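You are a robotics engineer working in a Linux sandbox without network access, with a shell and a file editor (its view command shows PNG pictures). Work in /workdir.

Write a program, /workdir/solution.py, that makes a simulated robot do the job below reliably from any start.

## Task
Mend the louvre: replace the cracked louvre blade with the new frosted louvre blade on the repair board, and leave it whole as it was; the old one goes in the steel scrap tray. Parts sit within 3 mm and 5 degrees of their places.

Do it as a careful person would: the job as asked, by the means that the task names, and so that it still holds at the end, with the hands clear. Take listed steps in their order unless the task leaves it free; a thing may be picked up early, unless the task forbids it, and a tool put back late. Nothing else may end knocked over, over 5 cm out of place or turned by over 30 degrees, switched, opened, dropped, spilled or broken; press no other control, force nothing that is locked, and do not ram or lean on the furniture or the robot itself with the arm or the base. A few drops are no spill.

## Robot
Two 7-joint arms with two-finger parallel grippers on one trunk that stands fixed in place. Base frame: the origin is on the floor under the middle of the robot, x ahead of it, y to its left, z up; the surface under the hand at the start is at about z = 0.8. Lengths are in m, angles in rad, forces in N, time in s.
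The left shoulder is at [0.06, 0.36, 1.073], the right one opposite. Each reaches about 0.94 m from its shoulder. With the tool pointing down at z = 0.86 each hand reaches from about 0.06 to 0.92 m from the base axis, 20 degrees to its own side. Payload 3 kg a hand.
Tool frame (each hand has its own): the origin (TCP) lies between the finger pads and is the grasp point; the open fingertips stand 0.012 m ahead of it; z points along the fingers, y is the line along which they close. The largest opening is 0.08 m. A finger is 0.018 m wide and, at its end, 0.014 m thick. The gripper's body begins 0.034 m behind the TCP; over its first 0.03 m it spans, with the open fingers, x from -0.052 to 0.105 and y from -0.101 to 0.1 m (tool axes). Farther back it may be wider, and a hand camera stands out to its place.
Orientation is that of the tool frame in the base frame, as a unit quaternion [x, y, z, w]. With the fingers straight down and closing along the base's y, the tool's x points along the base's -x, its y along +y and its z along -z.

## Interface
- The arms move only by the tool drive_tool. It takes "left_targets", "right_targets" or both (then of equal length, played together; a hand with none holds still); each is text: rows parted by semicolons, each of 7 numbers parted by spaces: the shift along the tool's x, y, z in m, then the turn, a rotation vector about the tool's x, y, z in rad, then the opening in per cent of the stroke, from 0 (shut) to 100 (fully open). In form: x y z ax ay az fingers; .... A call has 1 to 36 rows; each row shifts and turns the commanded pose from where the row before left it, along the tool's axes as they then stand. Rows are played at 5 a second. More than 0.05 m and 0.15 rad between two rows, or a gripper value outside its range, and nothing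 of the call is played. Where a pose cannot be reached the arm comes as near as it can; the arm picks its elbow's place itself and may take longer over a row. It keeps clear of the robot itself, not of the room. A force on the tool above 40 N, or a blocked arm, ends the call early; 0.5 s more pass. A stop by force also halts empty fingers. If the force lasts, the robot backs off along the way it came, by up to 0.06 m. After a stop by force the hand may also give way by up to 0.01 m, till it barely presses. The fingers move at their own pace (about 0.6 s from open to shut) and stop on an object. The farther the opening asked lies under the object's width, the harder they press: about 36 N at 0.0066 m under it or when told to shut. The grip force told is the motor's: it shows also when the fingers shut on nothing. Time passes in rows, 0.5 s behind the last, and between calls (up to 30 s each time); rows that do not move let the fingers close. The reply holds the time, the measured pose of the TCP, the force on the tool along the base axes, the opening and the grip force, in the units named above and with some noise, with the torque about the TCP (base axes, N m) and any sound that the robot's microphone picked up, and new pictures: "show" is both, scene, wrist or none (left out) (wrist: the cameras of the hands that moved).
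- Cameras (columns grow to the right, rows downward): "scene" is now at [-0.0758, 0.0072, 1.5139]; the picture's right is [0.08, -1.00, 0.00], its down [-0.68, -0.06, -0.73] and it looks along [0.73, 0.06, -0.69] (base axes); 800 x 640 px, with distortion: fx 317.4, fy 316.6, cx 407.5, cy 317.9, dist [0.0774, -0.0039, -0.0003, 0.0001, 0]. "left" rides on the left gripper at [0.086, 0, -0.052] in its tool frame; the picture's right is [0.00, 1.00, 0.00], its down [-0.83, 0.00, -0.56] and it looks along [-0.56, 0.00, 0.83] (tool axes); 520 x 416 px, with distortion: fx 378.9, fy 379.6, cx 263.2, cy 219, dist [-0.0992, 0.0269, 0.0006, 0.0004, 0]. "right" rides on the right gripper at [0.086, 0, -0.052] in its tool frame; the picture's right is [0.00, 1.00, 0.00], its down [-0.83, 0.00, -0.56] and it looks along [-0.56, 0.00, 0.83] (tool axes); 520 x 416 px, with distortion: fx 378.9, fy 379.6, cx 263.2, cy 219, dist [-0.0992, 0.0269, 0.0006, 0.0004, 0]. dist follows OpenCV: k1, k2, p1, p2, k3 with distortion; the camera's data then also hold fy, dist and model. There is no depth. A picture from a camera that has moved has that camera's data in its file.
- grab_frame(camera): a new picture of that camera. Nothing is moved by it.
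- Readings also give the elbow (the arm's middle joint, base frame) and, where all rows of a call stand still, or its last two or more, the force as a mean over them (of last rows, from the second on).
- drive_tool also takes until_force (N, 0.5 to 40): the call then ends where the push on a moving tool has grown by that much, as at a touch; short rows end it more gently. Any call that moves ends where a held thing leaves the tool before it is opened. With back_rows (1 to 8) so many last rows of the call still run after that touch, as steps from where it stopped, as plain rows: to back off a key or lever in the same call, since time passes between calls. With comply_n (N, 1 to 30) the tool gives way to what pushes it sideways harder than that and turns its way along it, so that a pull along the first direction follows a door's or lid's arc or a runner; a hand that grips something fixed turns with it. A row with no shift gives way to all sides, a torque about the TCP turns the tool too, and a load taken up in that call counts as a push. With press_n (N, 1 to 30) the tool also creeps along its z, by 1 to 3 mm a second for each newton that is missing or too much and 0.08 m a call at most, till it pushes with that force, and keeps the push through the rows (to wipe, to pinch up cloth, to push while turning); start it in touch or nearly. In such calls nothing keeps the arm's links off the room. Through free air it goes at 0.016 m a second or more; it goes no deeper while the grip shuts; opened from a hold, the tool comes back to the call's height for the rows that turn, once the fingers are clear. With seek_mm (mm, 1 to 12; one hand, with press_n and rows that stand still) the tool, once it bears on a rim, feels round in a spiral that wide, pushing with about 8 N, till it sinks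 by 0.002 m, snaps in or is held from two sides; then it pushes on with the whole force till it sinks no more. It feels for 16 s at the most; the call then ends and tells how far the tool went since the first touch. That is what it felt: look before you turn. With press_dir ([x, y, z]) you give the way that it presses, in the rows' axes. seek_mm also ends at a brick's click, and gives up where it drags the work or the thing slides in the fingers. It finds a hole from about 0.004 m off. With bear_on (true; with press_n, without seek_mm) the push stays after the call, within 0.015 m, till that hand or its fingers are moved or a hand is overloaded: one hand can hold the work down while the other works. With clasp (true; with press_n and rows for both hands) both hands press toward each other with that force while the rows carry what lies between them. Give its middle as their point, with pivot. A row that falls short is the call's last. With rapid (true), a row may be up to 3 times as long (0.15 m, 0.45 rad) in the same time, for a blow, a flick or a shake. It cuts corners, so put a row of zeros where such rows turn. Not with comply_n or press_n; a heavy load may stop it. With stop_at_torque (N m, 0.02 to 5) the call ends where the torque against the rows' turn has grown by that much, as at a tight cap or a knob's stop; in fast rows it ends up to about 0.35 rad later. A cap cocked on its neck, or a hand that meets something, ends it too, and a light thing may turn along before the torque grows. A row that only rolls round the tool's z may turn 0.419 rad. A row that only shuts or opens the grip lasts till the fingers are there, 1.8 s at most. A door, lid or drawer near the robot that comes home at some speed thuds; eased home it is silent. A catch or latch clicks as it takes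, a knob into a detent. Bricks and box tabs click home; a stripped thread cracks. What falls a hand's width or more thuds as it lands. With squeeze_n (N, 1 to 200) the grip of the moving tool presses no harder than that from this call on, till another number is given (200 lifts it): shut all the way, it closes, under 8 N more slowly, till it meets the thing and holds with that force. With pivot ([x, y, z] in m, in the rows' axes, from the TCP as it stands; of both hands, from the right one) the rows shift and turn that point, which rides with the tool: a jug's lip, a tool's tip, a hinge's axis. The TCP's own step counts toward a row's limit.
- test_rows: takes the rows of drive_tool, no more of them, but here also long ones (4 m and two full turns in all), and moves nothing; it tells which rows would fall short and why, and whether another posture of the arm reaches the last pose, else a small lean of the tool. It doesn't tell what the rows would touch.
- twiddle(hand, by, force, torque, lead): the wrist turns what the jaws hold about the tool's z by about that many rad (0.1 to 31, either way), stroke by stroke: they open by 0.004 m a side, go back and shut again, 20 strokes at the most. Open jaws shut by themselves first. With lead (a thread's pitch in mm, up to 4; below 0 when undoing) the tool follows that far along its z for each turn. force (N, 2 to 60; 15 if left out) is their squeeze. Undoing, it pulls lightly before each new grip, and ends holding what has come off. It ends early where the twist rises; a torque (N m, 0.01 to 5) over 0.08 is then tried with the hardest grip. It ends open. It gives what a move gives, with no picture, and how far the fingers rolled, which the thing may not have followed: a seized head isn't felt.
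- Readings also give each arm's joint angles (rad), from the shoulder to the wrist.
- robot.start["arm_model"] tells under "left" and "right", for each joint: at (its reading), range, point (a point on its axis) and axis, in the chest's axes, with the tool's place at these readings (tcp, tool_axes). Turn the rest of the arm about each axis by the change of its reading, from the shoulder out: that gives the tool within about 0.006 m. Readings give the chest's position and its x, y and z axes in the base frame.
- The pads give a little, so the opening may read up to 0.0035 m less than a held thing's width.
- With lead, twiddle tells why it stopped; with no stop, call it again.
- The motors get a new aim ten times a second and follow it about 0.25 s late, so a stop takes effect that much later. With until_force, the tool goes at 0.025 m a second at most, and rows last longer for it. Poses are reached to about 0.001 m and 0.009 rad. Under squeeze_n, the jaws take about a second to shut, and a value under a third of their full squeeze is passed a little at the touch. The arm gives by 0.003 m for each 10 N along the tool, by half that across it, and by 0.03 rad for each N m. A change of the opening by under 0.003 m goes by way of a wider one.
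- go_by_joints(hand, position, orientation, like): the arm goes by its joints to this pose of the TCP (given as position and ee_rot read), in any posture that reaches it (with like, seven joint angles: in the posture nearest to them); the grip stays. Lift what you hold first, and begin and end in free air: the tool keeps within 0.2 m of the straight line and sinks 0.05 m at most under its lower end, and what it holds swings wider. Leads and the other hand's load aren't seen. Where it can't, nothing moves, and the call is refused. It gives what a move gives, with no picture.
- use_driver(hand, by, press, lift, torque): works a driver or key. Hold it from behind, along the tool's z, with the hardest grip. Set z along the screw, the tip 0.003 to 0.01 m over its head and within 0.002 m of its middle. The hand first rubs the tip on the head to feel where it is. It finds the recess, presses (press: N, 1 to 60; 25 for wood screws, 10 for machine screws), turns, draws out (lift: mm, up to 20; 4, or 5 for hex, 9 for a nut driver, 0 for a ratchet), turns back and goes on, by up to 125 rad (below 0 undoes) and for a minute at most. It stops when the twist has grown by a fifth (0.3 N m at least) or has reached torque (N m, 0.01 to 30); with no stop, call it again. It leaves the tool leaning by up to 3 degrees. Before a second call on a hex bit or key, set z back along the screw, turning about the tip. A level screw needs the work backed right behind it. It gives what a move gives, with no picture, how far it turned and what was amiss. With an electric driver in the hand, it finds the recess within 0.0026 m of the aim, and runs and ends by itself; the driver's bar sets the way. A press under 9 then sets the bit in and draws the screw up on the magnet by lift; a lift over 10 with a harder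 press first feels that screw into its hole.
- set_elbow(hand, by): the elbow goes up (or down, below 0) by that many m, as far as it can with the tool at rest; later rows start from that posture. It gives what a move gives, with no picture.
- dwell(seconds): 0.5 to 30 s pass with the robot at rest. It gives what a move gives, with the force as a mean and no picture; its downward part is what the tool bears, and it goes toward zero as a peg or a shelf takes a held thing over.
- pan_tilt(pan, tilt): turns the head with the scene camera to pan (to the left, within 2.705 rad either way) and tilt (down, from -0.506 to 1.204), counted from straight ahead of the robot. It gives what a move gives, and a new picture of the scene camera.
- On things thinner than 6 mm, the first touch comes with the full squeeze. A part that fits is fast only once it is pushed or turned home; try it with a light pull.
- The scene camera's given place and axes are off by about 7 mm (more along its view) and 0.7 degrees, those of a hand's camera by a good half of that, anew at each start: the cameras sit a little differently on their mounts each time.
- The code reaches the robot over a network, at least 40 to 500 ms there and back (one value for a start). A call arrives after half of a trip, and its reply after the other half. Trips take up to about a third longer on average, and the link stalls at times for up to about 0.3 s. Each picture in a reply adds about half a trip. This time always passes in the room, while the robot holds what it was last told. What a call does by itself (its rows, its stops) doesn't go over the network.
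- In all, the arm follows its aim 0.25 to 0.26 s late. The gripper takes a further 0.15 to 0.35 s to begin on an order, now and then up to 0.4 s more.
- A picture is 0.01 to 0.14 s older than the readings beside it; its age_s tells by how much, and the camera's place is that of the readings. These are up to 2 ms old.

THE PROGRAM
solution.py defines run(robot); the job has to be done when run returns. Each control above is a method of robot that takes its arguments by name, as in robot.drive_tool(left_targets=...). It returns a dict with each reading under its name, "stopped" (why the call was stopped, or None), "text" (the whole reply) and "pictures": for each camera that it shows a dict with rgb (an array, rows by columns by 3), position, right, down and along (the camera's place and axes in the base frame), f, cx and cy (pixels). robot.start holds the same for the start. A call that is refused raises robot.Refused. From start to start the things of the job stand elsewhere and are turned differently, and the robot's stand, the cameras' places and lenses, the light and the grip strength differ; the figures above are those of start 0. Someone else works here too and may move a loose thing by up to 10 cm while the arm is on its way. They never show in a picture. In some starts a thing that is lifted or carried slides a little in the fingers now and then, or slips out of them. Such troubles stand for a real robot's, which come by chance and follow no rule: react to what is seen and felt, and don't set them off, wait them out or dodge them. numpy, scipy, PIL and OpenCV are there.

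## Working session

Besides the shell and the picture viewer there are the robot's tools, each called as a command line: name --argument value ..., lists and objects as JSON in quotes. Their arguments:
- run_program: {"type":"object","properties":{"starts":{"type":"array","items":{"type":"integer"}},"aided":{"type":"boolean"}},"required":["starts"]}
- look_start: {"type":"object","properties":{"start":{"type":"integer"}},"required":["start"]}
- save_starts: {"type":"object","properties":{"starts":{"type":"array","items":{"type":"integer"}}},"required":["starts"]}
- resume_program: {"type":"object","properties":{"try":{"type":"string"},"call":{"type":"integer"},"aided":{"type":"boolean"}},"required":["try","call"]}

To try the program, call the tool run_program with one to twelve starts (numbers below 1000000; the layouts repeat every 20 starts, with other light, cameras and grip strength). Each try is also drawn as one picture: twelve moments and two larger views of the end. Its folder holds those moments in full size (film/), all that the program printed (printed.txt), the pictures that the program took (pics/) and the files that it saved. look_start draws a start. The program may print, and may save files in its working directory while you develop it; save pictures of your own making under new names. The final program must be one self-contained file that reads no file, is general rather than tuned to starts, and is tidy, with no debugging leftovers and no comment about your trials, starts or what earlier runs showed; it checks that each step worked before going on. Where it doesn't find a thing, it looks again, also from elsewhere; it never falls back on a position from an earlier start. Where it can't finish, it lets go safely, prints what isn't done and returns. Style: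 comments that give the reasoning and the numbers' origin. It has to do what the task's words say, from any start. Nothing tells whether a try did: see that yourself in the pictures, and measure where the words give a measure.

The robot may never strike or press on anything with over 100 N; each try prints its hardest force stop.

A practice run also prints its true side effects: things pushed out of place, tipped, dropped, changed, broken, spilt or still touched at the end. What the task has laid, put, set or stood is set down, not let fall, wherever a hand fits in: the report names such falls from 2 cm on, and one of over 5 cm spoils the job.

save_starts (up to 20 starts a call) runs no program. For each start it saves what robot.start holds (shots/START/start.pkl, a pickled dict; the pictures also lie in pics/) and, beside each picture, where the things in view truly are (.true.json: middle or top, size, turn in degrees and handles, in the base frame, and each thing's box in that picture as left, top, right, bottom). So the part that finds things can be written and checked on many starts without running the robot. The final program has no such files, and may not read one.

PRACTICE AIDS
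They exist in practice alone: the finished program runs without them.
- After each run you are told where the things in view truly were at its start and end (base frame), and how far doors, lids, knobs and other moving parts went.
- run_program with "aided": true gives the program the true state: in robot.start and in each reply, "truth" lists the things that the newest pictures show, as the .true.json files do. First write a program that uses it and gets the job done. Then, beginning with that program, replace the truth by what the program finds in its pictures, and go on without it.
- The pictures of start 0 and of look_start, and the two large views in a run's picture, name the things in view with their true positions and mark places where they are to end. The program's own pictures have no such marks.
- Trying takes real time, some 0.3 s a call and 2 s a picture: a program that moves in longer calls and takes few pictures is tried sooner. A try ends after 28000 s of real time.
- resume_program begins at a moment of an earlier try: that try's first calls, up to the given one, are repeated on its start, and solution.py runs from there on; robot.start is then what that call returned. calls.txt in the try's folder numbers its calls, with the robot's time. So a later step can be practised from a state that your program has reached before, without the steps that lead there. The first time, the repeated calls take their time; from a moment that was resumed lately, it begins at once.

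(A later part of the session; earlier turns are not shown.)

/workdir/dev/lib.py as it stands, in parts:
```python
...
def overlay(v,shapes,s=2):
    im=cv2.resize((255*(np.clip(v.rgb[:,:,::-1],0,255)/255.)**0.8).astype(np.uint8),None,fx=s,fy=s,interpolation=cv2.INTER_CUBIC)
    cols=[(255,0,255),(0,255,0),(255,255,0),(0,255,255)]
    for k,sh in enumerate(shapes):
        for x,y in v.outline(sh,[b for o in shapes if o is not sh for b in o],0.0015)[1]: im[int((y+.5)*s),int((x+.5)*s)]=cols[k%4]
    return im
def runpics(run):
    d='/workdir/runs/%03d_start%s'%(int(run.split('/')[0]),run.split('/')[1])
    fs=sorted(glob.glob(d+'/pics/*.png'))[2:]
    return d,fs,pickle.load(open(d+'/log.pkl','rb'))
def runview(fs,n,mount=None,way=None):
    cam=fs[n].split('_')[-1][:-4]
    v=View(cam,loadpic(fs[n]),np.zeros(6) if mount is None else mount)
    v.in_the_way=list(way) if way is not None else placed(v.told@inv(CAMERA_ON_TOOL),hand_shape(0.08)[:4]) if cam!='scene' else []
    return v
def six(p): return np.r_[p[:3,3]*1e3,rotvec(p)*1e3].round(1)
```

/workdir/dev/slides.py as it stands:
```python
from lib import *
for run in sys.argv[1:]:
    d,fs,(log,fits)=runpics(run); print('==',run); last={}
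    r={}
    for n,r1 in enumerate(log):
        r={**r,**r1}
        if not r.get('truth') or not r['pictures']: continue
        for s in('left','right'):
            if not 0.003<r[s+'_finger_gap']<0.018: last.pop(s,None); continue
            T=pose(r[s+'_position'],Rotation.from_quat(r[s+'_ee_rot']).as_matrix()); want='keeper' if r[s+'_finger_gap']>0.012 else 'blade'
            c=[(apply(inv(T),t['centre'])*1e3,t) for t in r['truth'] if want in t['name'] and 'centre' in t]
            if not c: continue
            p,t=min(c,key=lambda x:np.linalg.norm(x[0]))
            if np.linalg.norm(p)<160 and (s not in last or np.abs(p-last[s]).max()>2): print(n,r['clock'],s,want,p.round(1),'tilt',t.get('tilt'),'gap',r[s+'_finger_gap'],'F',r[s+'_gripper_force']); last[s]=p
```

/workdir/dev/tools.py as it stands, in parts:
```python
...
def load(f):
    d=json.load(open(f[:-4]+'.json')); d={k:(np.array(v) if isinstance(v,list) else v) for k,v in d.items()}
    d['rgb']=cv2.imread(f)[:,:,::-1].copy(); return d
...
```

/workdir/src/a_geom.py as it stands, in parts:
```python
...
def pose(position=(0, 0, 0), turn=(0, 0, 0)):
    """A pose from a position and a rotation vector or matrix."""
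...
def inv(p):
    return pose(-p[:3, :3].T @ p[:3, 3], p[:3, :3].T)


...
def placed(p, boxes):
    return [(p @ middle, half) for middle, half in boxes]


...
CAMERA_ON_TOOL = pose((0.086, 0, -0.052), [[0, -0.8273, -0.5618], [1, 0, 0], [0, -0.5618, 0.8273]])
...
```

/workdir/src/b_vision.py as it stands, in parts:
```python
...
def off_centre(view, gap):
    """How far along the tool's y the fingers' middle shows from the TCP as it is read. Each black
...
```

run_program --starts '[30,37,33,38]' --aided true

```text
start 30: the program ran to its end; ended at 245 s after 120 calls; force stops 0; side effects: vent blade1 is still touched; vent keeper is still touched; picture: runs/013_start30/film.png
truly, at the start (base frame, m): louvre frame middle [0.339, -0.006, 0.933], turned -99.0 degrees; frosted louvre blade middle [0.339, -0.006, 0.874], turned -99.0 degrees; frosted louvre blade middle [0.359, 0.177, 0.857], turned 2.0 degrees; frosted louvre blade middle [0.339, -0.006, 0.986], turned -99.0 degrees; red keeper bar middle [0.308, -0.064, 0.956], turned -99.0 degrees; cracked louvre blade middle [0.339, -0.006, 0.93], turned -99.0 degrees; steel scrap tray top [0.376, -0.243, 0.813], turned -88.0 degrees; top square of the stack middle [0.625, 0.215, 0.973], turned -89.0 degrees; stacked glass square middle [0.627, 0.215, 0.968], turned -90.0 degrees; stacked glass square middle [0.624, 0.217, 0.963], turned -90.0 degrees; stacked glass square middle [0.624, 0.216, 0.958], turned -90.0 degrees; stacked glass square middle [0.624, 0.214, 0.953], turned -89.0 degrees; stacked glass square middle [0.624, 0.215, 0.948], turned -89.0 degrees; stacked glass square middle [0.624, 0.215, 0.943], turned -89.0 degrees; stacked glass square middle [0.622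, 0.215, 0.938], turned -89.0 degrees; stacked glass square middle [0.623, 0.215, 0.933], turned -89.0 degrees
truly, at the end (base frame, m): louvre frame middle [0.339, -0.006, 0.933], turned -99.0 degrees; frosted louvre blade middle [0.339, -0.006, 0.874], turned -99.0 degrees; frosted louvre blade middle [0.271, 0.007, 0.977], turned -99.0 degrees; frosted louvre blade middle [0.339, -0.006, 0.986], turned -99.0 degrees; red keeper bar middle [0.196, -0.188, 1.088], turned -75.0 degrees; cracked louvre blade middle [0.372, -0.227, 0.815], turned -178.0 degrees; steel scrap tray top [0.376, -0.241, 0.813], turned -88.0 degrees; repair board middle [0.368, -0.038, 0.819], turned -88.0 degrees; steel scrap tray middle [0.376, -0.241, 0.826], turned -88.0 degrees; stacked glass square middle [0.624, 0.214, 0.953], turned -89.0 degrees; stacked glass square middle [0.622, 0.215, 0.938], turned -89.0 degrees; top square of the stack middle [0.625, 0.215, 0.973], turned -89.0 degrees; stacked glass square middle [0.624, 0.217, 0.963], turned -90.0 degrees; stacked glass square middle [0.624, 0.216, 0.958], turned -90.0 degrees; stacked glass square middle [0.624, 0.215, 0.948], turned -89.0 degrees; stacked glass square middle [0.627, 0.215, 0.968], turned -90.0 degrees
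Not done: the new blade would not go into its slot

start 37: the program ran to its end; ended at 194 s after 71 calls; force stops 0; side effects: none; picture: runs/013_start37/film.png
truly, at the start (base frame, m): louvre frame middle [0.568, 0.192, 0.933], turned -107.0 degrees; frosted louvre blade middle [0.568, 0.192, 0.874], turned -107.0 degrees; frosted louvre blade middle [0.601, 0.354, 0.857], turned -3.0 degrees; frosted louvre blade middle [0.568, 0.192, 0.986], turned -107.0 degrees; red keeper bar middle [0.53, 0.138, 0.956], turned -107.0 degrees; cracked louvre blade middle [0.568, 0.192, 0.93], turned -107.0 degrees; steel scrap tray top [0.581, -0.066, 0.813], turned -93.0 degrees; steel scrap tray middle [0.581, -0.066, 0.826], turned -93.0 degrees; leaflet middle [0.89, 0.064, 0.933], turned -86.0 degrees
truly, at the end (base frame, m): louvre frame middle [0.568, 0.192, 0.933], turned -107.0 degrees; frosted louvre blade middle [0.568, 0.192, 0.874], turned -107.0 degrees; frosted louvre blade middle [0.601, 0.354, 0.857], turned -3.0 degrees; frosted louvre blade middle [0.568, 0.192, 0.986], turned -107.0 degrees; red keeper bar middle [0.532, 0.138, 0.967], turned -105.0 degrees; cracked louvre blade middle [0.576, -0.051, 0.815], turned 177.0 degrees; steel scrap tray top [0.581, -0.065, 0.813], turned -93.0 degrees; repair board middle [0.591, 0.139, 0.819], turned -93.0 degrees; steel scrap tray middle [0.581, -0.065, 0.826], turned -93.0 degrees; top square of the stack middle [0.825, 0.366, 0.973], turned -89.0 degrees; stacked glass square middle [0.827, 0.365, 0.968], turned -90.0 degrees; stacked glass square middle [0.824, 0.367, 0.963], turned -90.0 degrees; stacked glass square middle [0.824, 0.366, 0.958], turned -90.0 degrees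; stacked glass square middle [0.824, 0.364, 0.953], turned -89.0 degrees
Not done: a part slipped out of the right hand

start 33: the program ran to its end; ended at 286 s after 124 calls; force stops 0; side effects: none; picture: runs/013_start33/film.png
truly, at the start (base frame, m): louvre frame middle [0.381, -0.118, 0.933], turned -105.0 degrees; frosted louvre blade middle [0.382, -0.118, 0.874], turned -105.0 degrees; frosted louvre blade middle [0.386, 0.084, 0.857], turned 1.0 degrees; frosted louvre blade middle [0.382, -0.118, 0.986], turned -105.0 degrees; red keeper bar middle [0.345, -0.172, 0.956], turned -105.0 degrees; cracked louvre blade middle [0.382, -0.118, 0.93], turned -105.0 degrees; steel scrap tray top [0.393, -0.336, 0.813], turned -89.0 degrees; top square of the stack middle [0.625, 0.166, 0.973], turned -89.0 degrees; stacked glass square middle [0.627, 0.165, 0.968], turned -90.0 degrees; stacked glass square middle [0.624, 0.167, 0.963], turned -90.0 degrees; stacked glass square middle [0.624, 0.166, 0.958], turned -90.0 degrees; stacked glass square middle [0.624, 0.164, 0.953], turned -89.0 degrees; stacked glass square middle [0.624, 0.165, 0.948], turned -89.0 degrees; stacked glass square middle [0.624, 0.166, 0.943], turned -89.0 degrees; stacked glass square middle [0.622, 0.165, 0.938], turned -89.0 degrees; stacked glass square middle [0.623, 0.166, 0.933], turned -89.0 degrees
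truly, at the end (base frame, m): louvre frame middle [0.382, -0.118, 0.933], turned -105.0 degrees; frosted louvre blade middle [0.382, -0.118, 0.874], turned -105.0 degrees; frosted louvre blade middle [0.382, -0.118, 0.93], turned -105.0 degrees; frosted louvre blade middle [0.382, -0.118, 0.986], turned -105.0 degrees; red keeper bar middle [0.345, -0.172, 0.956], turned -105.0 degrees; cracked louvre blade middle [0.39, -0.322, 0.815], turned -179.0 degrees; steel scrap tray top [0.393, -0.335, 0.813], turned -89.0 degrees; top square of the stack middle [0.625, 0.166, 0.973], turned -89.0 degrees; stacked glass square middle [0.627, 0.165, 0.968], turned -90.0 degrees; stacked glass square middle [0.624, 0.167, 0.963], turned -90.0 degrees; stacked glass square middle [0.624, 0.166, 0.958], turned -90.0 degrees; stacked glass square middle [0.624, 0.164, 0.953], turned -89.0 degrees; stacked glass square middle [0.624, 0.165, 0.948], turned -89.0 degrees; stacked glass square middle [0.624, 0.166, 0.943], turned -89.0 degrees; stacked glass square middle [0.622, 0.165, 0.938], turned -89.0 degrees; stacked glass square middle [0.623, 0.166, 0.933], turned -89.0 degrees

start 38: the program ran to its end; ended at 268 s after 124 calls; force stops 0; side effects: none; picture: runs/013_start38/film.png
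truly, at the start (base frame, m): louvre frame middle [0.363, -0.017, 0.933], turned -106.0 degrees; frosted louvre blade middle [0.363, -0.017, 0.874], turned -106.0 degrees; frosted louvre blade middle [0.351, 0.148, 0.857], turned 3.0 degrees; frosted louvre blade middle [0.363, -0.017, 0.986], turned -106.0 degrees; red keeper bar middle [0.325, -0.07, 0.956], turned -106.0 degrees; cracked louvre blade middle [0.363, -0.017, 0.93], turned -106.0 degrees; steel scrap tray top [0.375, -0.271, 0.813], turned -87.0 degrees; top square of the stack middle [0.625, 0.166, 0.973], turned -89.0 degrees; stacked glass square middle [0.627, 0.165, 0.968], turned -90.0 degrees; stacked glass square middle [0.624, 0.167, 0.963], turned -90.0 degrees; stacked glass square middle [0.624, 0.166, 0.958], turned -90.0 degrees; stacked glass square middle [0.624, 0.164, 0.953], turned -89.0 degrees; stacked glass square middle [0.624, 0.165, 0.948], turned -89.0 degrees; stacked glass square middle [0.624, 0.166, 0.943], turned -89.0 degrees; stacked glass square middle [0.622, 0.165, 0.938], turned -89.0 degrees; stacked glass square middle [0.623, 0.166, 0.933], turned -89.0 degrees
truly, at the end (base frame, m): louvre frame middle [0.363, -0.017, 0.933], turned -106.0 degrees; frosted louvre blade middle [0.363, -0.017, 0.874], turned -106.0 degrees; frosted louvre blade middle [0.363, -0.016, 0.93], turned -106.0 degrees; frosted louvre blade middle [0.363, -0.017, 0.986], turned -106.0 degrees; red keeper bar middle [0.325, -0.07, 0.956], turned -106.0 degrees; cracked louvre blade middle [0.369, -0.255, 0.815], turned -177.0 degrees; steel scrap tray top [0.375, -0.269, 0.813], turned -87.0 degrees; top square of the stack middle [0.625, 0.166, 0.973], turned -89.0 degrees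; stacked glass square middle [0.627, 0.165, 0.968], turned -90.0 degrees; stacked glass square middle [0.624, 0.167, 0.963], turned -90.0 degrees; stacked glass square middle [0.624, 0.166, 0.958], turned -90.0 degrees; stacked glass square middle [0.624, 0.164, 0.953], turned -89.0 degrees; stacked glass square middle [0.624, 0.165, 0.948], turned -89.0 degrees; stacked glass square middle [0.624, 0.166, 0.943], turned -89.0 degrees; stacked glass square middle [0.622, 0.165, 0.938], turned -89.0 degrees; stacked glass square middle [0.623, 0.166, 0.933], turned -89.0 degrees
```

```bash
cd /workdir && tail -12 runs/013_start37/dbg.txt | cut -c1-330; python3 - <<'E'
import pickle
log,f=pickle.load(open('/workdir/runs/013_start37/log.pkl','rb'))
print(log[-1]['text'][:900]); print(log[-1]['stopped'])
E
echo; grep -E 'insert_new' runs/013_start30/dbg.txt | cut -c1-215 | head -30; cd dev; OMP_NUM_THREADS=1 python3 slides.py 13/30 13/33 13/37 13/38
```

```text
#62 t175.2 seat_keeper:914/rest:739 l rows 14 at [ 400.7   551.87 1200.3 ] err [-0.7  0.3 -0.3 -2.   0.   4. ] F [0.6, 0.5, 0.0] gap 0.0394 q [ 0.5 -0.8 -0.7  2.2 -0.5  1.5 -0.1] 
#63 t178.2 lift_keeper:873 r rows 11 at [ 467.56  155.74 1121.7 ] err [ 4.1 -1.7  3.3  0.8 -8.2 -1.4] F [1.0, 0.8, 0.2] gap 0.0401 q [ 0.7  0.3  0.2  1.5 -0.1  1.3  1.2] 
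#64 t179.7 lift_keeper:875/approach:783 r rows 3 at [ 506.86  143.94 1102.7 ] err [ 3.1 -1.4  2.3  0.8 -8.2 -3.4] F [-0.2, 0.4, -0.8] gap 0.0401 q [ 0.7  0.4  0.2  1.5 -0.1  1.3  1.2] 
   pic 18 ['right'] call 65
   fit lift_keeper:875/approach:784 ['r18'] 21 at [568.91 192.43 808.06] -17.04 moved [ 0.7  1.1  0.1 -0.6  1.5  1. ] sup [0.74] 0.2s
#66 t181.8 lift_keeper:876 r rows 2 at [ 507.86  144.24 1091.2 ] err [ 2.9 -1.9  1.8  0.8 -8.2 -0.3] F [0.4, 0.4, -0.5] gap 0.0401 q [ 0.7  0.4  0.2  1.5 -0.1  1.3  1.2] 
#67 t183.1 lift_keeper:877 r rows 2 at [ 511.36  145.44 1092.19] err [-0.   0.3  0.8  3.7 -2.6 -2.3] F [0.3, -0.6, -0.6] gap 0.0401 q [ 0.7  0.4  0.2  1.5 -0.1  1.3  1.2] 
#68 t187.2 lift_keeper:878 r rows 16 at [ 512.76  145.24 1044.39] err [-1.4  0.5  0.6  3.7 -2.6 -2.3] F [0.6, 0.6, 0.0] gap 0.0401 q [ 0.7  0.4  0.2  1.6 -0.1  1.2  1.2] 
#69 t189.2 lift_keeper:879 r rows 4 at [ 512.76  145.34 1044.69] err [-1.4  0.6  0.3  3.7 -2.6 -2.3] F [0.5, -0.4, -0.1] gap 0.0159 q [ 0.7  0.4  0.2  1.6 -0.1  1.2  1.2] 
#70 t191.3 lift_keeper:885 r rows 6 at [ 512.76  144.74 1069.39] err [-1.6  0.  -0.4  3.7 -2.6 -2.3] F [0.5, -0.1, -1.0] gap 0.0159 q [ 0.7  0.4  0.2  1.5 -0.1  1.2  1.2] 
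#71 t193.6 lift_keeper:886 r rows 16 at [ 461.76  159.44 1117.3 ] err [-95.9 117.5  60.7   0.    0.  434. ] F [-0.7, -0.3, 0.2] gap 0.0 q [ 0.7  0.3  0.2  1.5 -0.1  1.3  1.2] stopped in row 7 (right hand): the held thing left the tool; the commanded pose is now the measured one
   FAILED lift_keeper:886 ('a part slipped out of the right hand',)
clock: 193.6
left_position: [0.4002, 0.5509, 1.2002]
left_ee_rot: [0.002, 1.0, 0.001, 0.0]
left_contact_force: [-0.4, 0.3, -0.5]
left_ft_torque: [-0.01, -0.07, -0.02]
left_finger_gap: 0.0394
left_gripper_force: 0.0
left_joint angles: [0.464, -0.761, -0.695, 2.239, -0.459, 1.538, -0.068]
left_elbow: [-0.0686, 0.4831, 1.3445]
right_position: [0.4612, 0.1576, 1.1173]
right_ee_rot: [0.147, 0.989, 0.0, 0.0]
right_contact_force: [-0.7, -0.3, 0.2]
right_ft_torque: [-0.01, -0.03, 0.01]
right_finger_gap: 0.0
right_gripper_force: 21.1
right_joint angles: [0.738, 0.316, 0.204, 1.534, -0.066, 1.299, 1.246]
right_elbow: [0.1813, -0.2288, 1.3472]
right joints allow a turn about the tool's z of: [0.873, -5.061]
chest position: [-0.0005, 0.0001, 1.073]
chest axes: [[1.0, 0.0, 0.0005], [0.0, 1.0, 0.0], [-0.0005, 0.0, 1.0]]
head pan, tilt: [0.239, 0.778]
stopped in row 7 (right hand): the held thing left 
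stopped in row 7 (right hand): the held thing left the tool; the commanded pose is now the measured one

#90 t209.3 insert_new_blade:1057 l rows 23 at [ 243.49   32.46 1002.28] err [ 1.2  0.4 -0.4 -4.   1.  -4.3] F [0.0, -0.4, -2.1] gap 0.005 q [ 0.2 -1.4  1.6  2.9  1.1  0.5 -1. ] 
   fit insert_new_blade:1058/measure:793 ['r21'] 20 at [339.97  -5.27 807.99] -9.53 moved [-0.  -0.2 -0.   0.4  0.9 -2.1] sup [0.76] 0.2s
   fit insert_new_blade:1058/measure:798 ['l22', 'r21'] 20 at [339.61  -5.05 807.88] -9.83 moved [-0.4  0.2 -0.1  0.8  2.2 -5.3] sup [0.8, 0.76] 0.4s
   find20 insert_new_blade:1058/measure:798 ['r21'] 1 at [ 240.65   30.62 1003.54] -99.68 moved [ 2.3 -2.8 -0.4 -3.9 -0.6 -6.3] sup [0.84] 0.6s
   fit insert_new_blade:1058/measure:798 ['l22', 'r21'] 20 at [339.64  -5.06 807.88] -9.88 moved [-0.4  0.2 -0.1  0.9  2.1 -6.2] sup [0.8, 0.75] 0.3s
   fit insert_new_blade:1058/measure:798 ['l22', 'r21'] 1 at [ 241.1    30.7  1002.76] -100.11 moved [ -0.2   0.8  -0.8  -5.5  -5.3 -12.4] sup [0.08, 0.82] 0.3s
#93 t212.7 insert_new_blade:1060 l rows 6 at [264.39  30.43 987.87] err [-0.  -0.4 -1.   1.7  0.4 -1.1] F [0.2, 0.2, -1.9] gap 0.005 q [ 0.1 -1.4  1.7  2.9  1.2  0.4 -1.1] 
   fit insert_new_blade:1061/measure:793 ['r23'] 20 at [339.91  -5.09 807.88] -9.5 moved [ 0.3  0.  -0.   0.4  0.3  6.8] sup [0.79] 0.2s
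   fit insert_new_blade:1061/measure:798 ['l24', 'r23'] 20 at [339.6   -4.75 808.04] -9.86 moved [-0.4  0.3  0.   0.6  2.  -6.3] sup [0.82, 0.78] 0.4s
   find20 insert_new_blade:1061/measure:798 ['r23'] 1 at [262.9   30.99 988.38] -98.86 moved [-0.3 -1.6 -0.5 -5.8  2.5 11.3] sup [0.96] 0.8s
   fit insert_new_blade:1061/measure:798 ['l24', 'r23'] 20 at [339.62  -4.76 808.05] -9.9 moved [-0.3  0.3  0.   0.6  1.9 -7. ] sup [0.82, 0.78] 0.4s
   fit insert_new_blade:1061/measure:798 ['l24', 'r23'] 1 at [263.18  31.34 987.95] -99.04 moved [-0.4  0.4 -0.7 -5.8  2.4 -4.1] sup [0.05, 0.96] 0.5s
#96 t215.8 insert_new_blade:1062 l rows 2 at [267.38  29.95 986.78] err [ 0.3  0.5 -0.9 -3.9  2.1 -2.7] F [-1.1, -0.5, -1.7] gap 0.005 q [ 0.1 -1.4  1.7  2.9  1.2  0.4 -1.1] 
#97 t216.8 insert_new_blade:1063 l rows 2 at [267.08  29.14 985.28] err [-0.5 -0.8 -0.2 -2.6 -5.7  2.8] F [-0.4, 0.1, -1.9] gap 0.005 q [ 0.1 -1.4  1.7  2.9  1.2  0.4 -1.1] 
#98 t218.0 insert_new_blade:1066 l rows 15 at [271.48  29.14 981.58] err [  0.5  -0.2 -35.1  -2.6  -5.7   2.8] F [0.4, 0.0, -2.4] gap 0.005 q [ 0.1 -1.3  1.7  2.9  1.2  0.4 -1.1] stopped in row 3 (left hand): the fo
#99 t219.8 insert_new_blade:1069 l rows 6 at [255.98  31.54 993.58] err [-0.3  0.8  0.3  0.   0.   0. ] F [0.7, -0.7, -2.5] gap 0.005 q [ 0.2 -1.4  1.6  2.9  1.2  0.5 -1. ] 
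#100 t221.1 insert_new_blade:1060 l rows 4 at [267.09  29.55 987.68] err [-0.1  1.1  0.4 -1.8  2.6 -1. ] F [0.1, 0.2, -1.7] gap 0.005 q [ 0.1 -1.4  1.7  2.9  1.2  0.4 -1.1] 
   fit insert_new_blade:1061/measure:793 ['r25'] 20 at [339.87  -5.17 808.01] -9.52 moved [ 0.3 -0.4 -0.   0.4  0.2  6.6] sup [0.79] 0.2s
   fit insert_new_blade:1061/measure:798 ['l26', 'r25'] 20 at [340.02  -4.94 808.24] -9.88 moved [ 0.1  0.2  0.2  0.6  1.8 -6.3] sup [0.8, 0.77] 0.3s
   find20 insert_new_blade:1061/measure:798 ['r25'] 1 at [266.55  29.02 987.49] -98.96 moved [ 0.6 -0.3 -0.4 -6.2  1.8  8.8] sup [0.95] 0.9s
   fit insert_new_blade:1061/measure:798 ['l26', 'r25'] 20 at [340.05  -4.96 808.23] -9.93 moved [ 0.1  0.2  0.2  0.5  1.7 -7.1] sup [0.8, 0.77] 0.5s
   fit insert_new_blade:1061/measure:798 ['l26', 'r25'] 1 at [267.29  29.19 986.35] -99.49 moved [ -0.3   1.2  -0.9  -6.7  -2.8 -14.4] sup [0.04, 0.94] 0.5s
#103 t224.3 insert_new_blade:1062 l rows 2 at [267.89  29.53 987.38] err [-0.2  0.7 -0.1  0.7  4.2  2.1] F [0.6, 0.0, -2.0] gap 0.005 q [ 0.1 -1.4  1.7  2.9  1.2  0.4 -1.1] 
#104 t225.3 insert_new_blade:1063 l rows 2 at [267.48  29.53 986.48] err [-0.3 -0.3  0.1 -0.6  3.1  1.4] F [-0.4, 0.7, -1.7] gap 0.005 q [ 0.1 -1.4  1.7  2.9  1.2  0.4 -1.1] 
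#105 t226.7 insert_new_blade:1066 l rows 16 at [272.29  29.13 983.08] err [  0.6   0.9 -35.5   1.3   4.9   0.7] F [-1.3, 0.7, -1.9] gap 0.005 q [ 0.1 -1.3  1.7  2.9  1.2  0.4 -1.1] stopped in row 4 (left hand): the 
#106 t228.4 insert_new_blade:1069 l rows 6 at [256.38  31.63 994.58] err [-0.3  0.2  0.2 -2.  -1.8  0.7] F [-0.4, 0.1, -1.4] gap 0.005 q [ 0.2 -1.4  1.6  2.9  1.1  0.5 -1. ] 
#107 t229.8 insert_new_blade:1060 l rows 4 at [265.6   29.94 987.87] err [-0.2 -0.2 -0.3  4.   0.4 -3.4] F [0.2, -0.1, -1.0] gap 0.005 q [ 0.1 -1.3  1.7  2.9  1.2  0.4 -1.1] 
   fit insert_new_blade:1061/measure:793 ['r27'] 20 at [339.8   -5.26 808.16] -9.53 moved [-0.2 -0.3 -0.1  0.4  0.1  6.9] sup [0.78] 0.2s
   fit insert_new_blade:1061/measure:798 ['l28', 'r27'] 20 at [339.74  -4.98 808.18] -9.87 moved [-0.1  0.3  0.2  0.4  1.9 -5.9] sup [0.8, 0.77] 0.3s
   find20 insert_new_blade:1061/measure:798 ['r27'] 1 at [264.26  29.91 988.21] -98.63 moved [ 0.2 -1.3 -0.5 -5.8  1.4 14.8] sup [0.95] 0.7s
== 13/30
24 72.6 left keeper [-20.5  -0.8  90.1] tilt 0 gap 0.0157 F 31.2
34 95.5 right blade [ 1.7  0.3 25. ] tilt 95 gap 0.0049 F 31.2
73 170.9 right keeper [-17.9  -0.4  91. ] tilt 0 gap 0.0155 F 31.3
91 209.3 left blade [-20.7   0.4  23.7] tilt 145 gap 0.005 F 31.0
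== 13/33
24 76.5 left keeper [-20.3   1.   91. ] tilt 0 gap 0.0156 F 44.0
34 101.4 right blade [-0.2  0.2 26.6] tilt 95 gap 0.0045 F 43.4
73 182.5 right keeper [-19.9  -0.   90.9] tilt 1 gap 0.0157 F 44.0
91 221.6 left blade [-0.5 -0.4 23.8] tilt 145 gap 0.0051 F 43.9
== 13/37
24 77.8 left keeper [-18.1   0.   89.7] tilt 0 gap 0.0158 F 27.3
34 105.0 right blade [ 1.6 -0.5 24.4] tilt 95 gap 0.0048 F 26.8
== 13/38
24 73.4 left keeper [-19.5  -0.4  91.2] tilt 0 gap 0.0158 F 22.4
34 96.6 right blade [ 0.6 -0.2 23.3] tilt 95 gap 0.0049 F 22.9
73 172.4 right keeper [-21.7   0.1 107.9] tilt 0 gap 0.016 F 23.4
91 209.0 left blade [ 0.  -0.1 23.7] tilt 145 gap 0.0049 F 23.3
```

```bash
cd /workdir/dev;  OMP_NUM_THREADS=1 python3 show.py 13/30 23 24 -s1.9 -c2; python3 - <<'E'
import pickle
log,f=pickle.load(open('/workdir/runs/013_start30/log.pkl','rb'))
for n in (97,98,99,104,105,111,112,118,119): print(n,log[n].get('left_contact_force'),log[n].get('left_ft_torque'),log[n]['stopped'])
E
```

```text
97 [-0.4, 0.1, -1.9] [0.07, 0.05, -0.02] None
98 [0.4, 0.0, -2.4] [0.05, 0.04, -0.01] stopped in row 3 (left hand): the force on the tool changed by as much as was asked; the commanded pose now lies on the row's line, as far along as the tool got
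99 [0.7, -0.7, -2.5] [0.04, 0.07, -0.03] None
104 [-0.4, 0.7, -1.7] [0.07, 0.02, 0.0] None
105 [-1.3, 0.7, -1.9] [0.06, 0.03, 0.05] stopped in row 4 (left hand): the force on the tool changed by as much as was asked; the commanded pose now lies on the row's line, as far along as the tool got
111 [1.1, 0.3, -2.2] [0.04, 0.03, 0.03] None
112 [-0.1, 0.0, -1.6] [0.02, 0.04, 0.0] stopped in row 4 (left hand): the force on the tool changed by as much as was asked; the commanded pose now lies on the row's line, as far along as the tool got
118 [0.1, 0.5, -1.5] [0.03, 0.05, 0.0] None
119 [-1.4, 0.4, -1.7] [-0.01, 0.03, 0.01] stopped in row 4 (left hand): the force on the tool changed by as much as was asked; the commanded pose now lies on the row's line, as far along as the tool got
```

View /workdir/v/m.png

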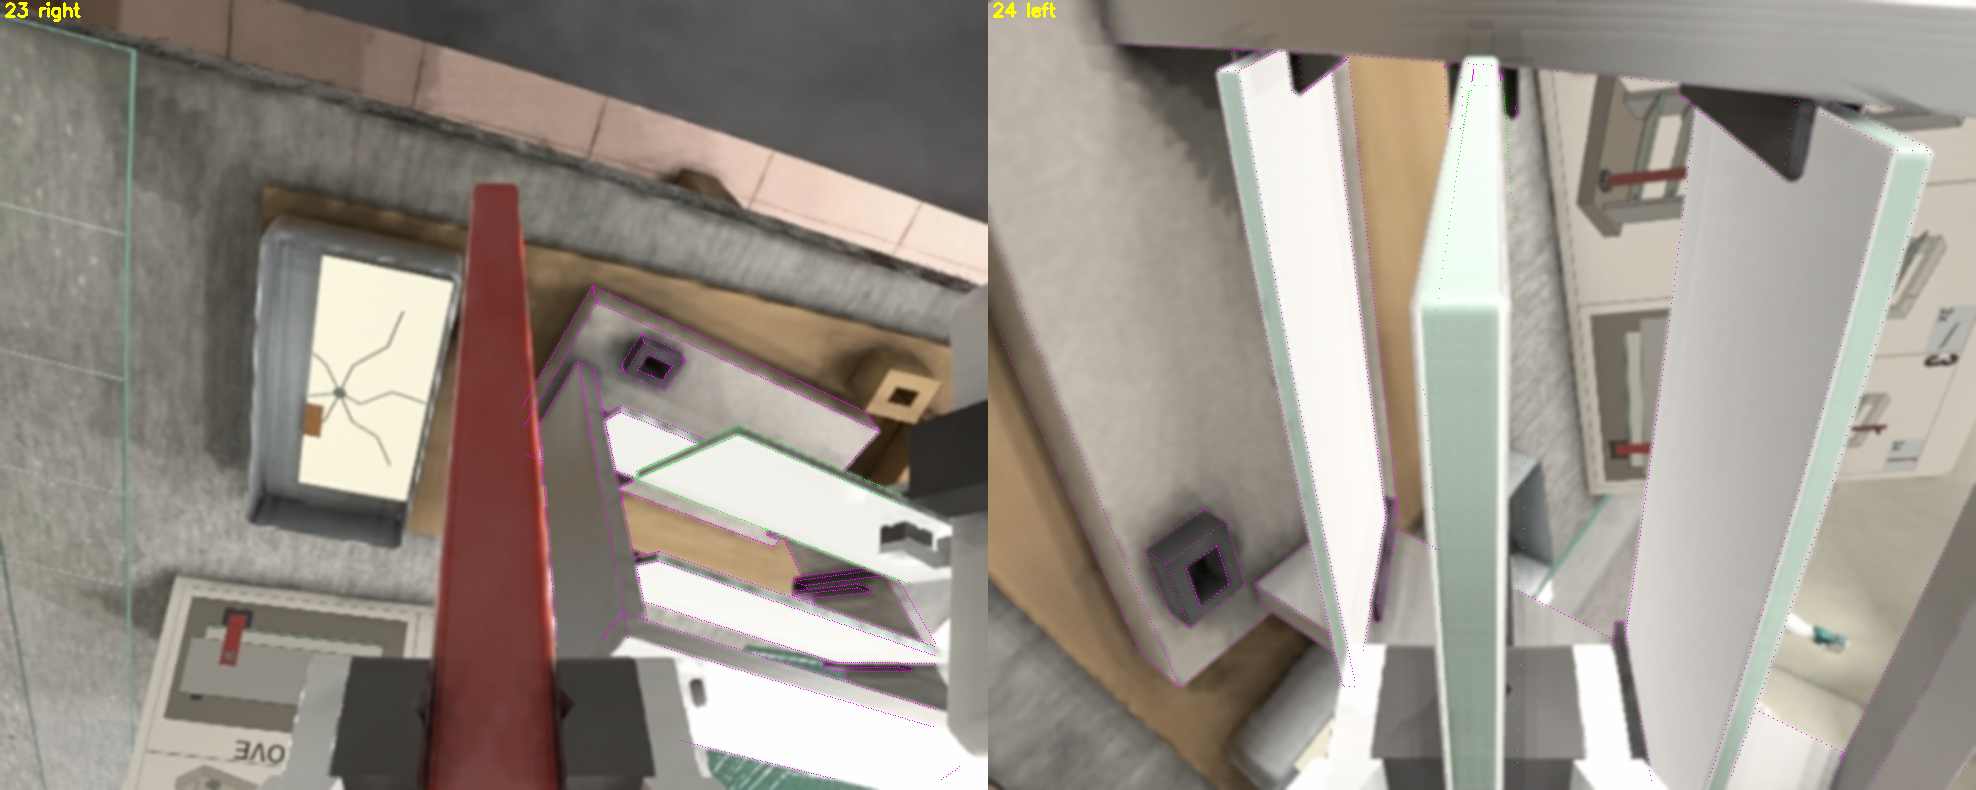

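```bash
cd /workdir; grep -E "measure.*\] [12] at" runs/013_start3[038]/dbg.txt | grep '   fit' | cut -c12-220;  grep -E "mounts" runs/013_start3[038]/dbg.txt | cut -c1-300; grep -E 'lift_keeper:879|pull_old_blade:92[0-9]|take_new' runs/013_start30/dbg.txt | grep '^#' | cut -c1-150; cd dev; cat > t18.py <<'E'
from lib import *
d,fs,(log,fits)=runpics('13/30')
f=[f for f in fits if f[0][0][0]==24 and len(f[1])==2][-1]; v=f[0][0]; V=runview(fs,24,v[2],v[3]); print('mount',v[2]*1e3,'off',off_centre(V,0.005))
T=V.told@inv(CAMERA_ON_TOOL); t=f[1][1]; print(six(inv(T)@t[3]),six(inv(T)@t[1]),six(inv(T)@t[3]@t[0][0][0]))
r=log[93]; print(six(inv(T)@pose(r['left_position'],Rotation.from_quat(r['left_ee_rot']).as_matrix())))
im=overlay(V,[placed(t[3],t[0])],3); cv2.imwrite('/workdir/v/m.png',im[:,550:1000])
E
python3 t18.py
```

```text
art30/dbg.txt:   fit seat_keeper:898/measure:798 ['l11', 'r10'] 2 at [ 257.23  -51.05 1095.73] -9.99 moved [-0.2  0.2  0.6 -0.8  0.1 -0.9] sup [0.85, 0.95] 0.4s
art30/dbg.txt:   fit seat_keeper:901/measure:798 ['l13', 'r12'] 2 at [ 285.29  -56.61 1064.34] -9.9 moved [-0.1  0.1  0.4  1.4 -1.5 -0.3] sup [0.81, 0.84] 0.4s
art30/dbg.txt:   fit insert_new_blade:1058/measure:798 ['l22', 'r21'] 1 at [ 241.1    30.7  1002.76] -100.11 moved [ -0.2   0.8  -0.8  -5.5  -5.3 -12.4] sup [0.08, 0.82] 0.3s
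art30/dbg.txt:   fit insert_new_blade:1061/measure:798 ['l24', 'r23'] 1 at [263.18  31.34 987.95] -99.04 moved [-0.4  0.4 -0.7 -5.8  2.4 -4.1] sup [0.05, 0.96] 0.5s
art30/dbg.txt:   fit insert_new_blade:1061/measure:798 ['l26', 'r25'] 1 at [267.29  29.19 986.35] -99.49 moved [ -0.3   1.2  -0.9  -6.7  -2.8 -14.4] sup [0.04, 0.94] 0.5s
art30/dbg.txt:   fit insert_new_blade:1061/measure:798 ['l28', 'r27'] 1 at [264.65  30.3  987.63] -98.84 moved [-0.4  0.6 -0.8 -5.8  1.  -4.8] sup [0.05, 0.93] 0.3s
art30/dbg.txt:   fit insert_new_blade:1061/measure:798 ['l30', 'r29'] 1 at [266.2   30.08 987.13] -99.76 moved [-0.4  0.6 -0.7 -5.9  1.9 -5.5] sup [0.05, 0.92] 0.5s
art33/dbg.txt:   fit seat_keeper:898/measure:798 ['l11', 'r10'] 2 at [ 299.24 -160.96 1096.32] -14.84 moved [ 0.1 -0.1 -0.7  1.2 -1.6  0.4] sup [0.97, 0.98] 0.5s
art33/dbg.txt:   fit seat_keeper:901/measure:798 ['l13', 'r12'] 2 at [ 326.72 -169.16 1064.97] -14.84 moved [ 0.  -0.  -0.7  1.7 -1.6 -0.6] sup [0.54, 0.96] 0.4s
art33/dbg.txt:   fit insert_new_blade:1058/measure:798 ['l22', 'r21'] 1 at [ 282.56  -90.99 1001.77] -104.84 moved [-1.   1.1 -1.   0.1  1.4 -0.5] sup [0.3, 0.86] 0.3s
art33/dbg.txt:   fit insert_new_blade:1061/measure:798 ['l24', 'r23'] 1 at [303.24 -96.71 988.7 ] -104.4 moved [-0.1  0.1 -0.5 -3.7 -0.4 -2.8] sup [0.0, 0.96] 0.4s
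art33/dbg.txt:   fit seat_keeper:898/measure:798 ['r28', 'l27'] 2 at [ 301.77 -162.3  1099.62] -14.98 moved [ 0.2 -0.1  0.1 -2.   0.7  1.3] sup [0.97, 0.92] 0.3s
art33/dbg.txt:   fit seat_keeper:901/measure:798 ['r30', 'l29'] 2 at [ 326.01 -167.59 1065.13] -14.77 moved [ 0.1 -0.1  0.4  0.3 -2.8  1. ] sup [0.97, 0.87] 0.3s
art38/dbg.txt:   fit seat_keeper:898/measure:798 ['l11', 'r10'] 2 at [ 276.04  -52.94 1099.66] -16.28 moved [-0.1  0.1  0.5 -4.3 -0.8 -1.2] sup [0.83, 0.97] 0.5s
art38/dbg.txt:   fit seat_keeper:901/measure:798 ['l13', 'r12'] 2 at [ 301.42  -62.54 1066.1 ] -16.25 moved [-0.   0.2  0.4 -3.  -1.4  0.1] sup [0.93, 0.85] 0.4s
art38/dbg.txt:   fit insert_new_blade:1058/measure:798 ['l22', 'r21'] 1 at [ 268.07   12.27 1002.88] -106.34 moved [-0.5  0.7 -0.4 -1.4 -0.3 -1.3] sup [0.46, 0.88] 0.3s
art38/dbg.txt:   fit insert_new_blade:1061/measure:798 ['l24', 'r23'] 1 at [285.09   5.4  987.05] -106.06 moved [-0.3  0.1 -0.3 -1.2  0.7  2.6] sup [0.49, 1.0] 0.3s
art38/dbg.txt:   fit seat_keeper:898/measure:798 ['r28', 'l27'] 2 at [ 278.16  -55.23 1078.99] -16.44 moved [-0.1  0.2 -0.6 -2.3  2.1  0.1] sup [0.97, 0.95] 0.5s
art38/dbg.txt:   fit seat_keeper:901/measure:798 ['r30', 'l29'] 2 at [ 301.35  -60.99 1083.21] -16.32 moved [ 0.1  0.1 -0.4 -2.4 -0.1  0.6] sup [0.97, 0.75] 0.5s
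runs/013_start30/dbg.txt:   mounts {'left': (array([  5.2 ,  -2.04,   5.31, -14.28, -13.32,   1.22]), array([0.2 , 0.21, 0.12, 0.75, 0.74, 1.05])), 'right': (array([ 2.13,  1.54, 10.82,  4.27,  1.37, -0.19]), array([0.16, 0.17, 0.13, 0.67, 0.58, 1.13]))}
runs/013_start33/dbg.txt:   mounts {'left': (array([  1.49,  -0.54,   1.78, -14.76,   3.89,   2.22]), array([0.17, 0.2 , 0.12, 0.69, 0.66, 0.95])), 'right': (array([ 1.42, -5.28,  2.12,  5.65, -1.38,  5.97]), array([0.16, 0.17, 0.12, 0.64, 0.59, 0.98]))}
runs/013_start38/dbg.txt:   mounts {'left': (array([-0.4 , -5.6 , -2.95, -1.06, -1.46,  7.16]), array([0.16, 0.18, 0.11, 0.63, 0.61, 0.95])), 'right': (array([ 1.36, -1.2 ,  1.75, -1.74,  3.01,  6.42]), array([0.15, 0.17, 0.12, 0.62, 0.57, 0.97]))}
#19 t59.1 lift_keeper:879 l rows 4 at [ 288.24  -56.19 1046.09] err [ 0.3  1.7 -1.1  2.  -0.2 -1.8] F [0.7, -0.1, 0.8] gap 0.0157 q [ 1.4 -0.2 -0.3  2
#22 t71.6 pull_old_blade:920 r rows 26 at [259.29  10.59 985.99] err [-0.5  0.1  0.7 -1.8  1.1  0.8] F [-0.6, 1.0, 0.3] gap 0.0247 q [ 0.  -0.8  1.4  
#23 t72.6 pull_old_blade:922/approach:783 r rows 2 at [274.69   7.99 974.49] err [-0.6  0.4  0.  -1.8  1.1  0.8] F [-0.8, 0.6, 0.7] gap 0.0247 q [-0. 
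#25 t74.0 pull_old_blade:923 r rows 3 at [292.18   6.26 962.82] err [-1.8  0.6  0.1 -5.1  1.8  2.6] F [0.7, 0.4, 0.1] gap 0.0247 q [-0.2 -0.9  1.6  2.
#26 t75.0 pull_old_blade:924 r rows 2 at [291.59   4.56 963.82] err [ 0.  -0.3 -0.4  3.9 -1.2  2. ] F [-0.9, 0.2, 0.8] gap 0.0247 q [-0.2 -0.9  1.6  2
#27 t78.0 pull_old_blade:925 r rows 12 at [318.99  -1.35 944.32] err [ 1.2 -0.7 -1.2  4.1  1.   0.2] F [-0.3, -1.1, -0.9] gap 0.0247 q [-0.3 -1.   1.7
#28 t81.1 pull_old_blade:927 r rows 4 at [318.49  -1.25 943.52] err [ 1.2  0.2 -1.5  0.2  1.1 -0.1] F [-1.1, 0.3, 0.1] gap 0.0113 q [-0.3 -1.   1.7  2
#69 t163.4 lift_keeper:879 r rows 4 at [ 290.2   -58.89 1047.1 ] err [-0.9  0.9 -2.1 -2.5 -5.8 -0.1] F [0.3, -0.1, -0.7] gap 0.0155 q [ 0.3 -0.6  0.6 
#72 t170.9 take_new_blade:1032 l rows 7 at [ 287.09  242.63 1077.21] err [-1.7 -0.2  0.2  2.2 -1.6 -1.2] F [1.1, 0.3, 0.5] gap 0.0799 q [ 0.9 -1.2 -0.
#74 t178.4 take_new_blade:1042 l rows 12 at [286.22 176.65 926.  ] err [-1.3 -0.7  0.4  0.  -2.   3.1] F [-0.5, -0.6, 0.0] gap 0.0251 q [-0.4 -1.4  1.
#76 t179.6 take_new_blade:1043 l rows 2 at [285.42 177.05 917.2 ] err [-0.5 -0.3  0.2  0.  -2.   3.1] F [-1.4, -0.3, 0.3] gap 0.0251 q [-0.4 -1.4  1.3
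#77 t180.5 take_new_blade:1043 l rows 2 at [285.42 177.05 917.3 ] err [-0.5 -0.3  0.1  0.  -2.   3.1] F [0.1, 0.1, -1.8] gap 0.0251 q [-0.4 -1.4  1.3 
#78 t183.7 take_new_blade:1043 l rows 13 at [284.82 176.95 881.  ] err [ 0.1 -0.4  0.4 -0.  -0.   3.1] F [0.3, 0.2, -0.8] gap 0.0251 q [-0.4 -1.3  1.5
#79 t185.5 take_new_blade:1043 l rows 4 at [284.71 176.95 880.89] err [ 0.2 -0.4  0.5  2.   0.   1.1] F [1.3, 0.6, -0.5] gap 0.0051 q [-0.4 -1.3  1.5 
#80 t187.2 take_new_blade:1043 l rows 6 at [257.72 176.35 881.19] err [-0.8 -0.   1.2  2.  -2.   3.1] F [0.6, -0.9, 0.1] gap 0.0051 q [-0.3 -1.4  1.4 
#81 t189.0 take_new_blade:1043 l rows 4 at [257.72 176.35 881.19] err [-0.8 -0.   1.2  2.  -2.   3.1] F [-0.1, -0.3, -0.5] gap 0.0251 q [-0.3 -1.4  1.
#82 t190.2 take_new_blade:1043 l rows 3 at [285.22 177.75 879.29] err [-0.3  0.4  2.1  2.   0.   3.1] F [0.2, -0.1, -0.6] gap 0.0251 q [-0.4 -1.4  1.5
#83 t191.9 take_new_blade:1043 l rows 4 at [285.42 177.45 879.29] err [-0.5  0.1  2.1  4.  -1.9  3.1] F [0.3, -0.5, -0.1] gap 0.005 q [-0.4 -1.4  1.5 
#84 t193.7 take_new_blade:1043 l rows 6 at [259.31 176.35 880.39] err [-0.7 -0.1  2.   2.   2.   1.1] F [-0.5, 0.8, -1.5] gap 0.005 q [-0.3 -1.4  1.5 
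#85 t195.4 take_new_blade:1043 l rows 4 at [259.01 176.35 881.08] err [-0.4 -0.1  1.4  6.1 -3.9  1.1] F [0.2, 0.0, 0.1] gap 0.0252 q [-0.3 -1.4  1.5  
#86 t196.6 take_new_blade:1043 l rows 3 at [284.81 177.35 881.08] err [ 0.1  0.   0.4  6.1 -3.9  1.1] F [-0.5, 0.5, -0.1] gap 0.0252 q [-0.4 -1.3  1.5
#87 t198.3 take_new_blade:1043 l rows 4 at [284.81 177.35 881.08] err [ 0.1  0.   0.4  6.1 -3.9  1.1] F [0.3, -0.5, -0.2] gap 0.005 q [-0.4 -1.3  1.5 
#88 t200.3 take_new_blade:1048 l rows 7 at [283.21 177.85 925.49] err [ 1.7  0.6  0.9  4.1 -3.9  1.1] F [0.2, 0.4, -1.5] gap 0.005 q [-0.4 -1.4  1.3  
#89 t204.1 take_new_blade:1049 l rows 16 at [ 228.51  207.35 1080.59] err [ 0.3  2.   0.8  4.1 -3.9  1.1] F [1.4, -0.5, -2.0] gap 0.005 q [-0.3 -1.5  
mount [  4.97  -2.08   5.31 -14.34 -12.45   1.33] off 0.0026500000000000035
[   -0.9     3.9    -2.     -8.2 -2212.7 -2225.9] [   -1.3     4.6    -2.5   -15.3 -2218.3 -2218.6] [  -23.4     3.8    20.5 -1201.8 -1210.7 -1219.8]
[-1.6  2.  -0.9  0.1 -1.5 -3.9]
```

View /workdir/v/m.png

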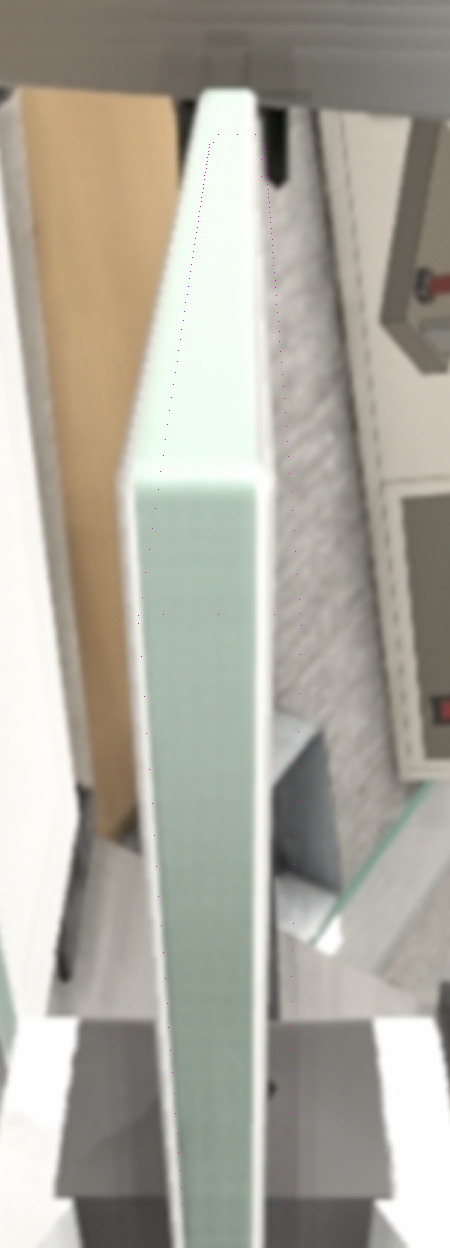

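```bash
cd /workdir/dev; cat > t19.py <<'E'
from lib import *
def told(p): return pose(p['position'],Rotation.from_matrix(np.column_stack([p['right'],p['down'],p['along']])).as_matrix())
def tool(r,s): return pose(r[s+'_position'],Rotation.from_quat(r[s+'_ee_rot']).as_matrix())
for i in (0,1,2,30,37,105):
    r=pickle.load(open(f'/workdir/shots/{i}/start.pkl','rb'))
    print(i,[six(inv(tool(r,s))@told(r['pictures'][s])@inv(CAMERA_ON_TOOL)) for s in('left','right')])
for run in sys.argv[1:]:
    d,fs,(log,fits)=runpics(run); r=log[0]; n=0; out=[]
    for r1 in log[1:]:
        r={**r,**r1}
        for s,p in r1['pictures'].items():
            n+=1; e=six(inv(tool(r,s))@told(p)@inv(CAMERA_ON_TOOL)); out.append('%d%s %.1f/%.0f'%(n,s[0],np.linalg.norm(e[:3]),np.linalg.norm(e[3:])))
    print(run,' '.join(out))
print(log[2].keys(),[l.keys() for l in log if l['pictures']][1],[l['text'] for l in log if l['pictures']][1][:600])
E
python3 t19.py 13/30 13/33 13/38
```

```text
0 [array([-0.2,  0.5,  1.6, -0.2, -0.1,  0.4]), array([ 0.4, -0. , -0.3, -0.2, -0.1,  0.4])]
1 [array([ 1.3,  0.2,  1.8,  0.3, -1.1,  0.5]), array([ 0.3,  0.1, -0.7,  0.3, -1.3,  0.4])]
2 [array([ 0. ,  1.1,  1.8, -1. , -1.2,  1.5]), array([ 0.4, -0.2, -0.8, -0.8, -1.2,  1.5])]Traceback (most recent call last):
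  File "/workdir/dev/t19.py", line 5, in <module>
    r=pickle.load(open(f'/workdir/shots/{i}/start.pkl','rb'))
                  ~~~~^^^^^^^^^^^^^^^^^^^^^^^^^^^^^^^^^^^^^^
FileNotFoundError: [Errno 2] No such file or directory: '/workdir/shots/30/start.pkl'
```

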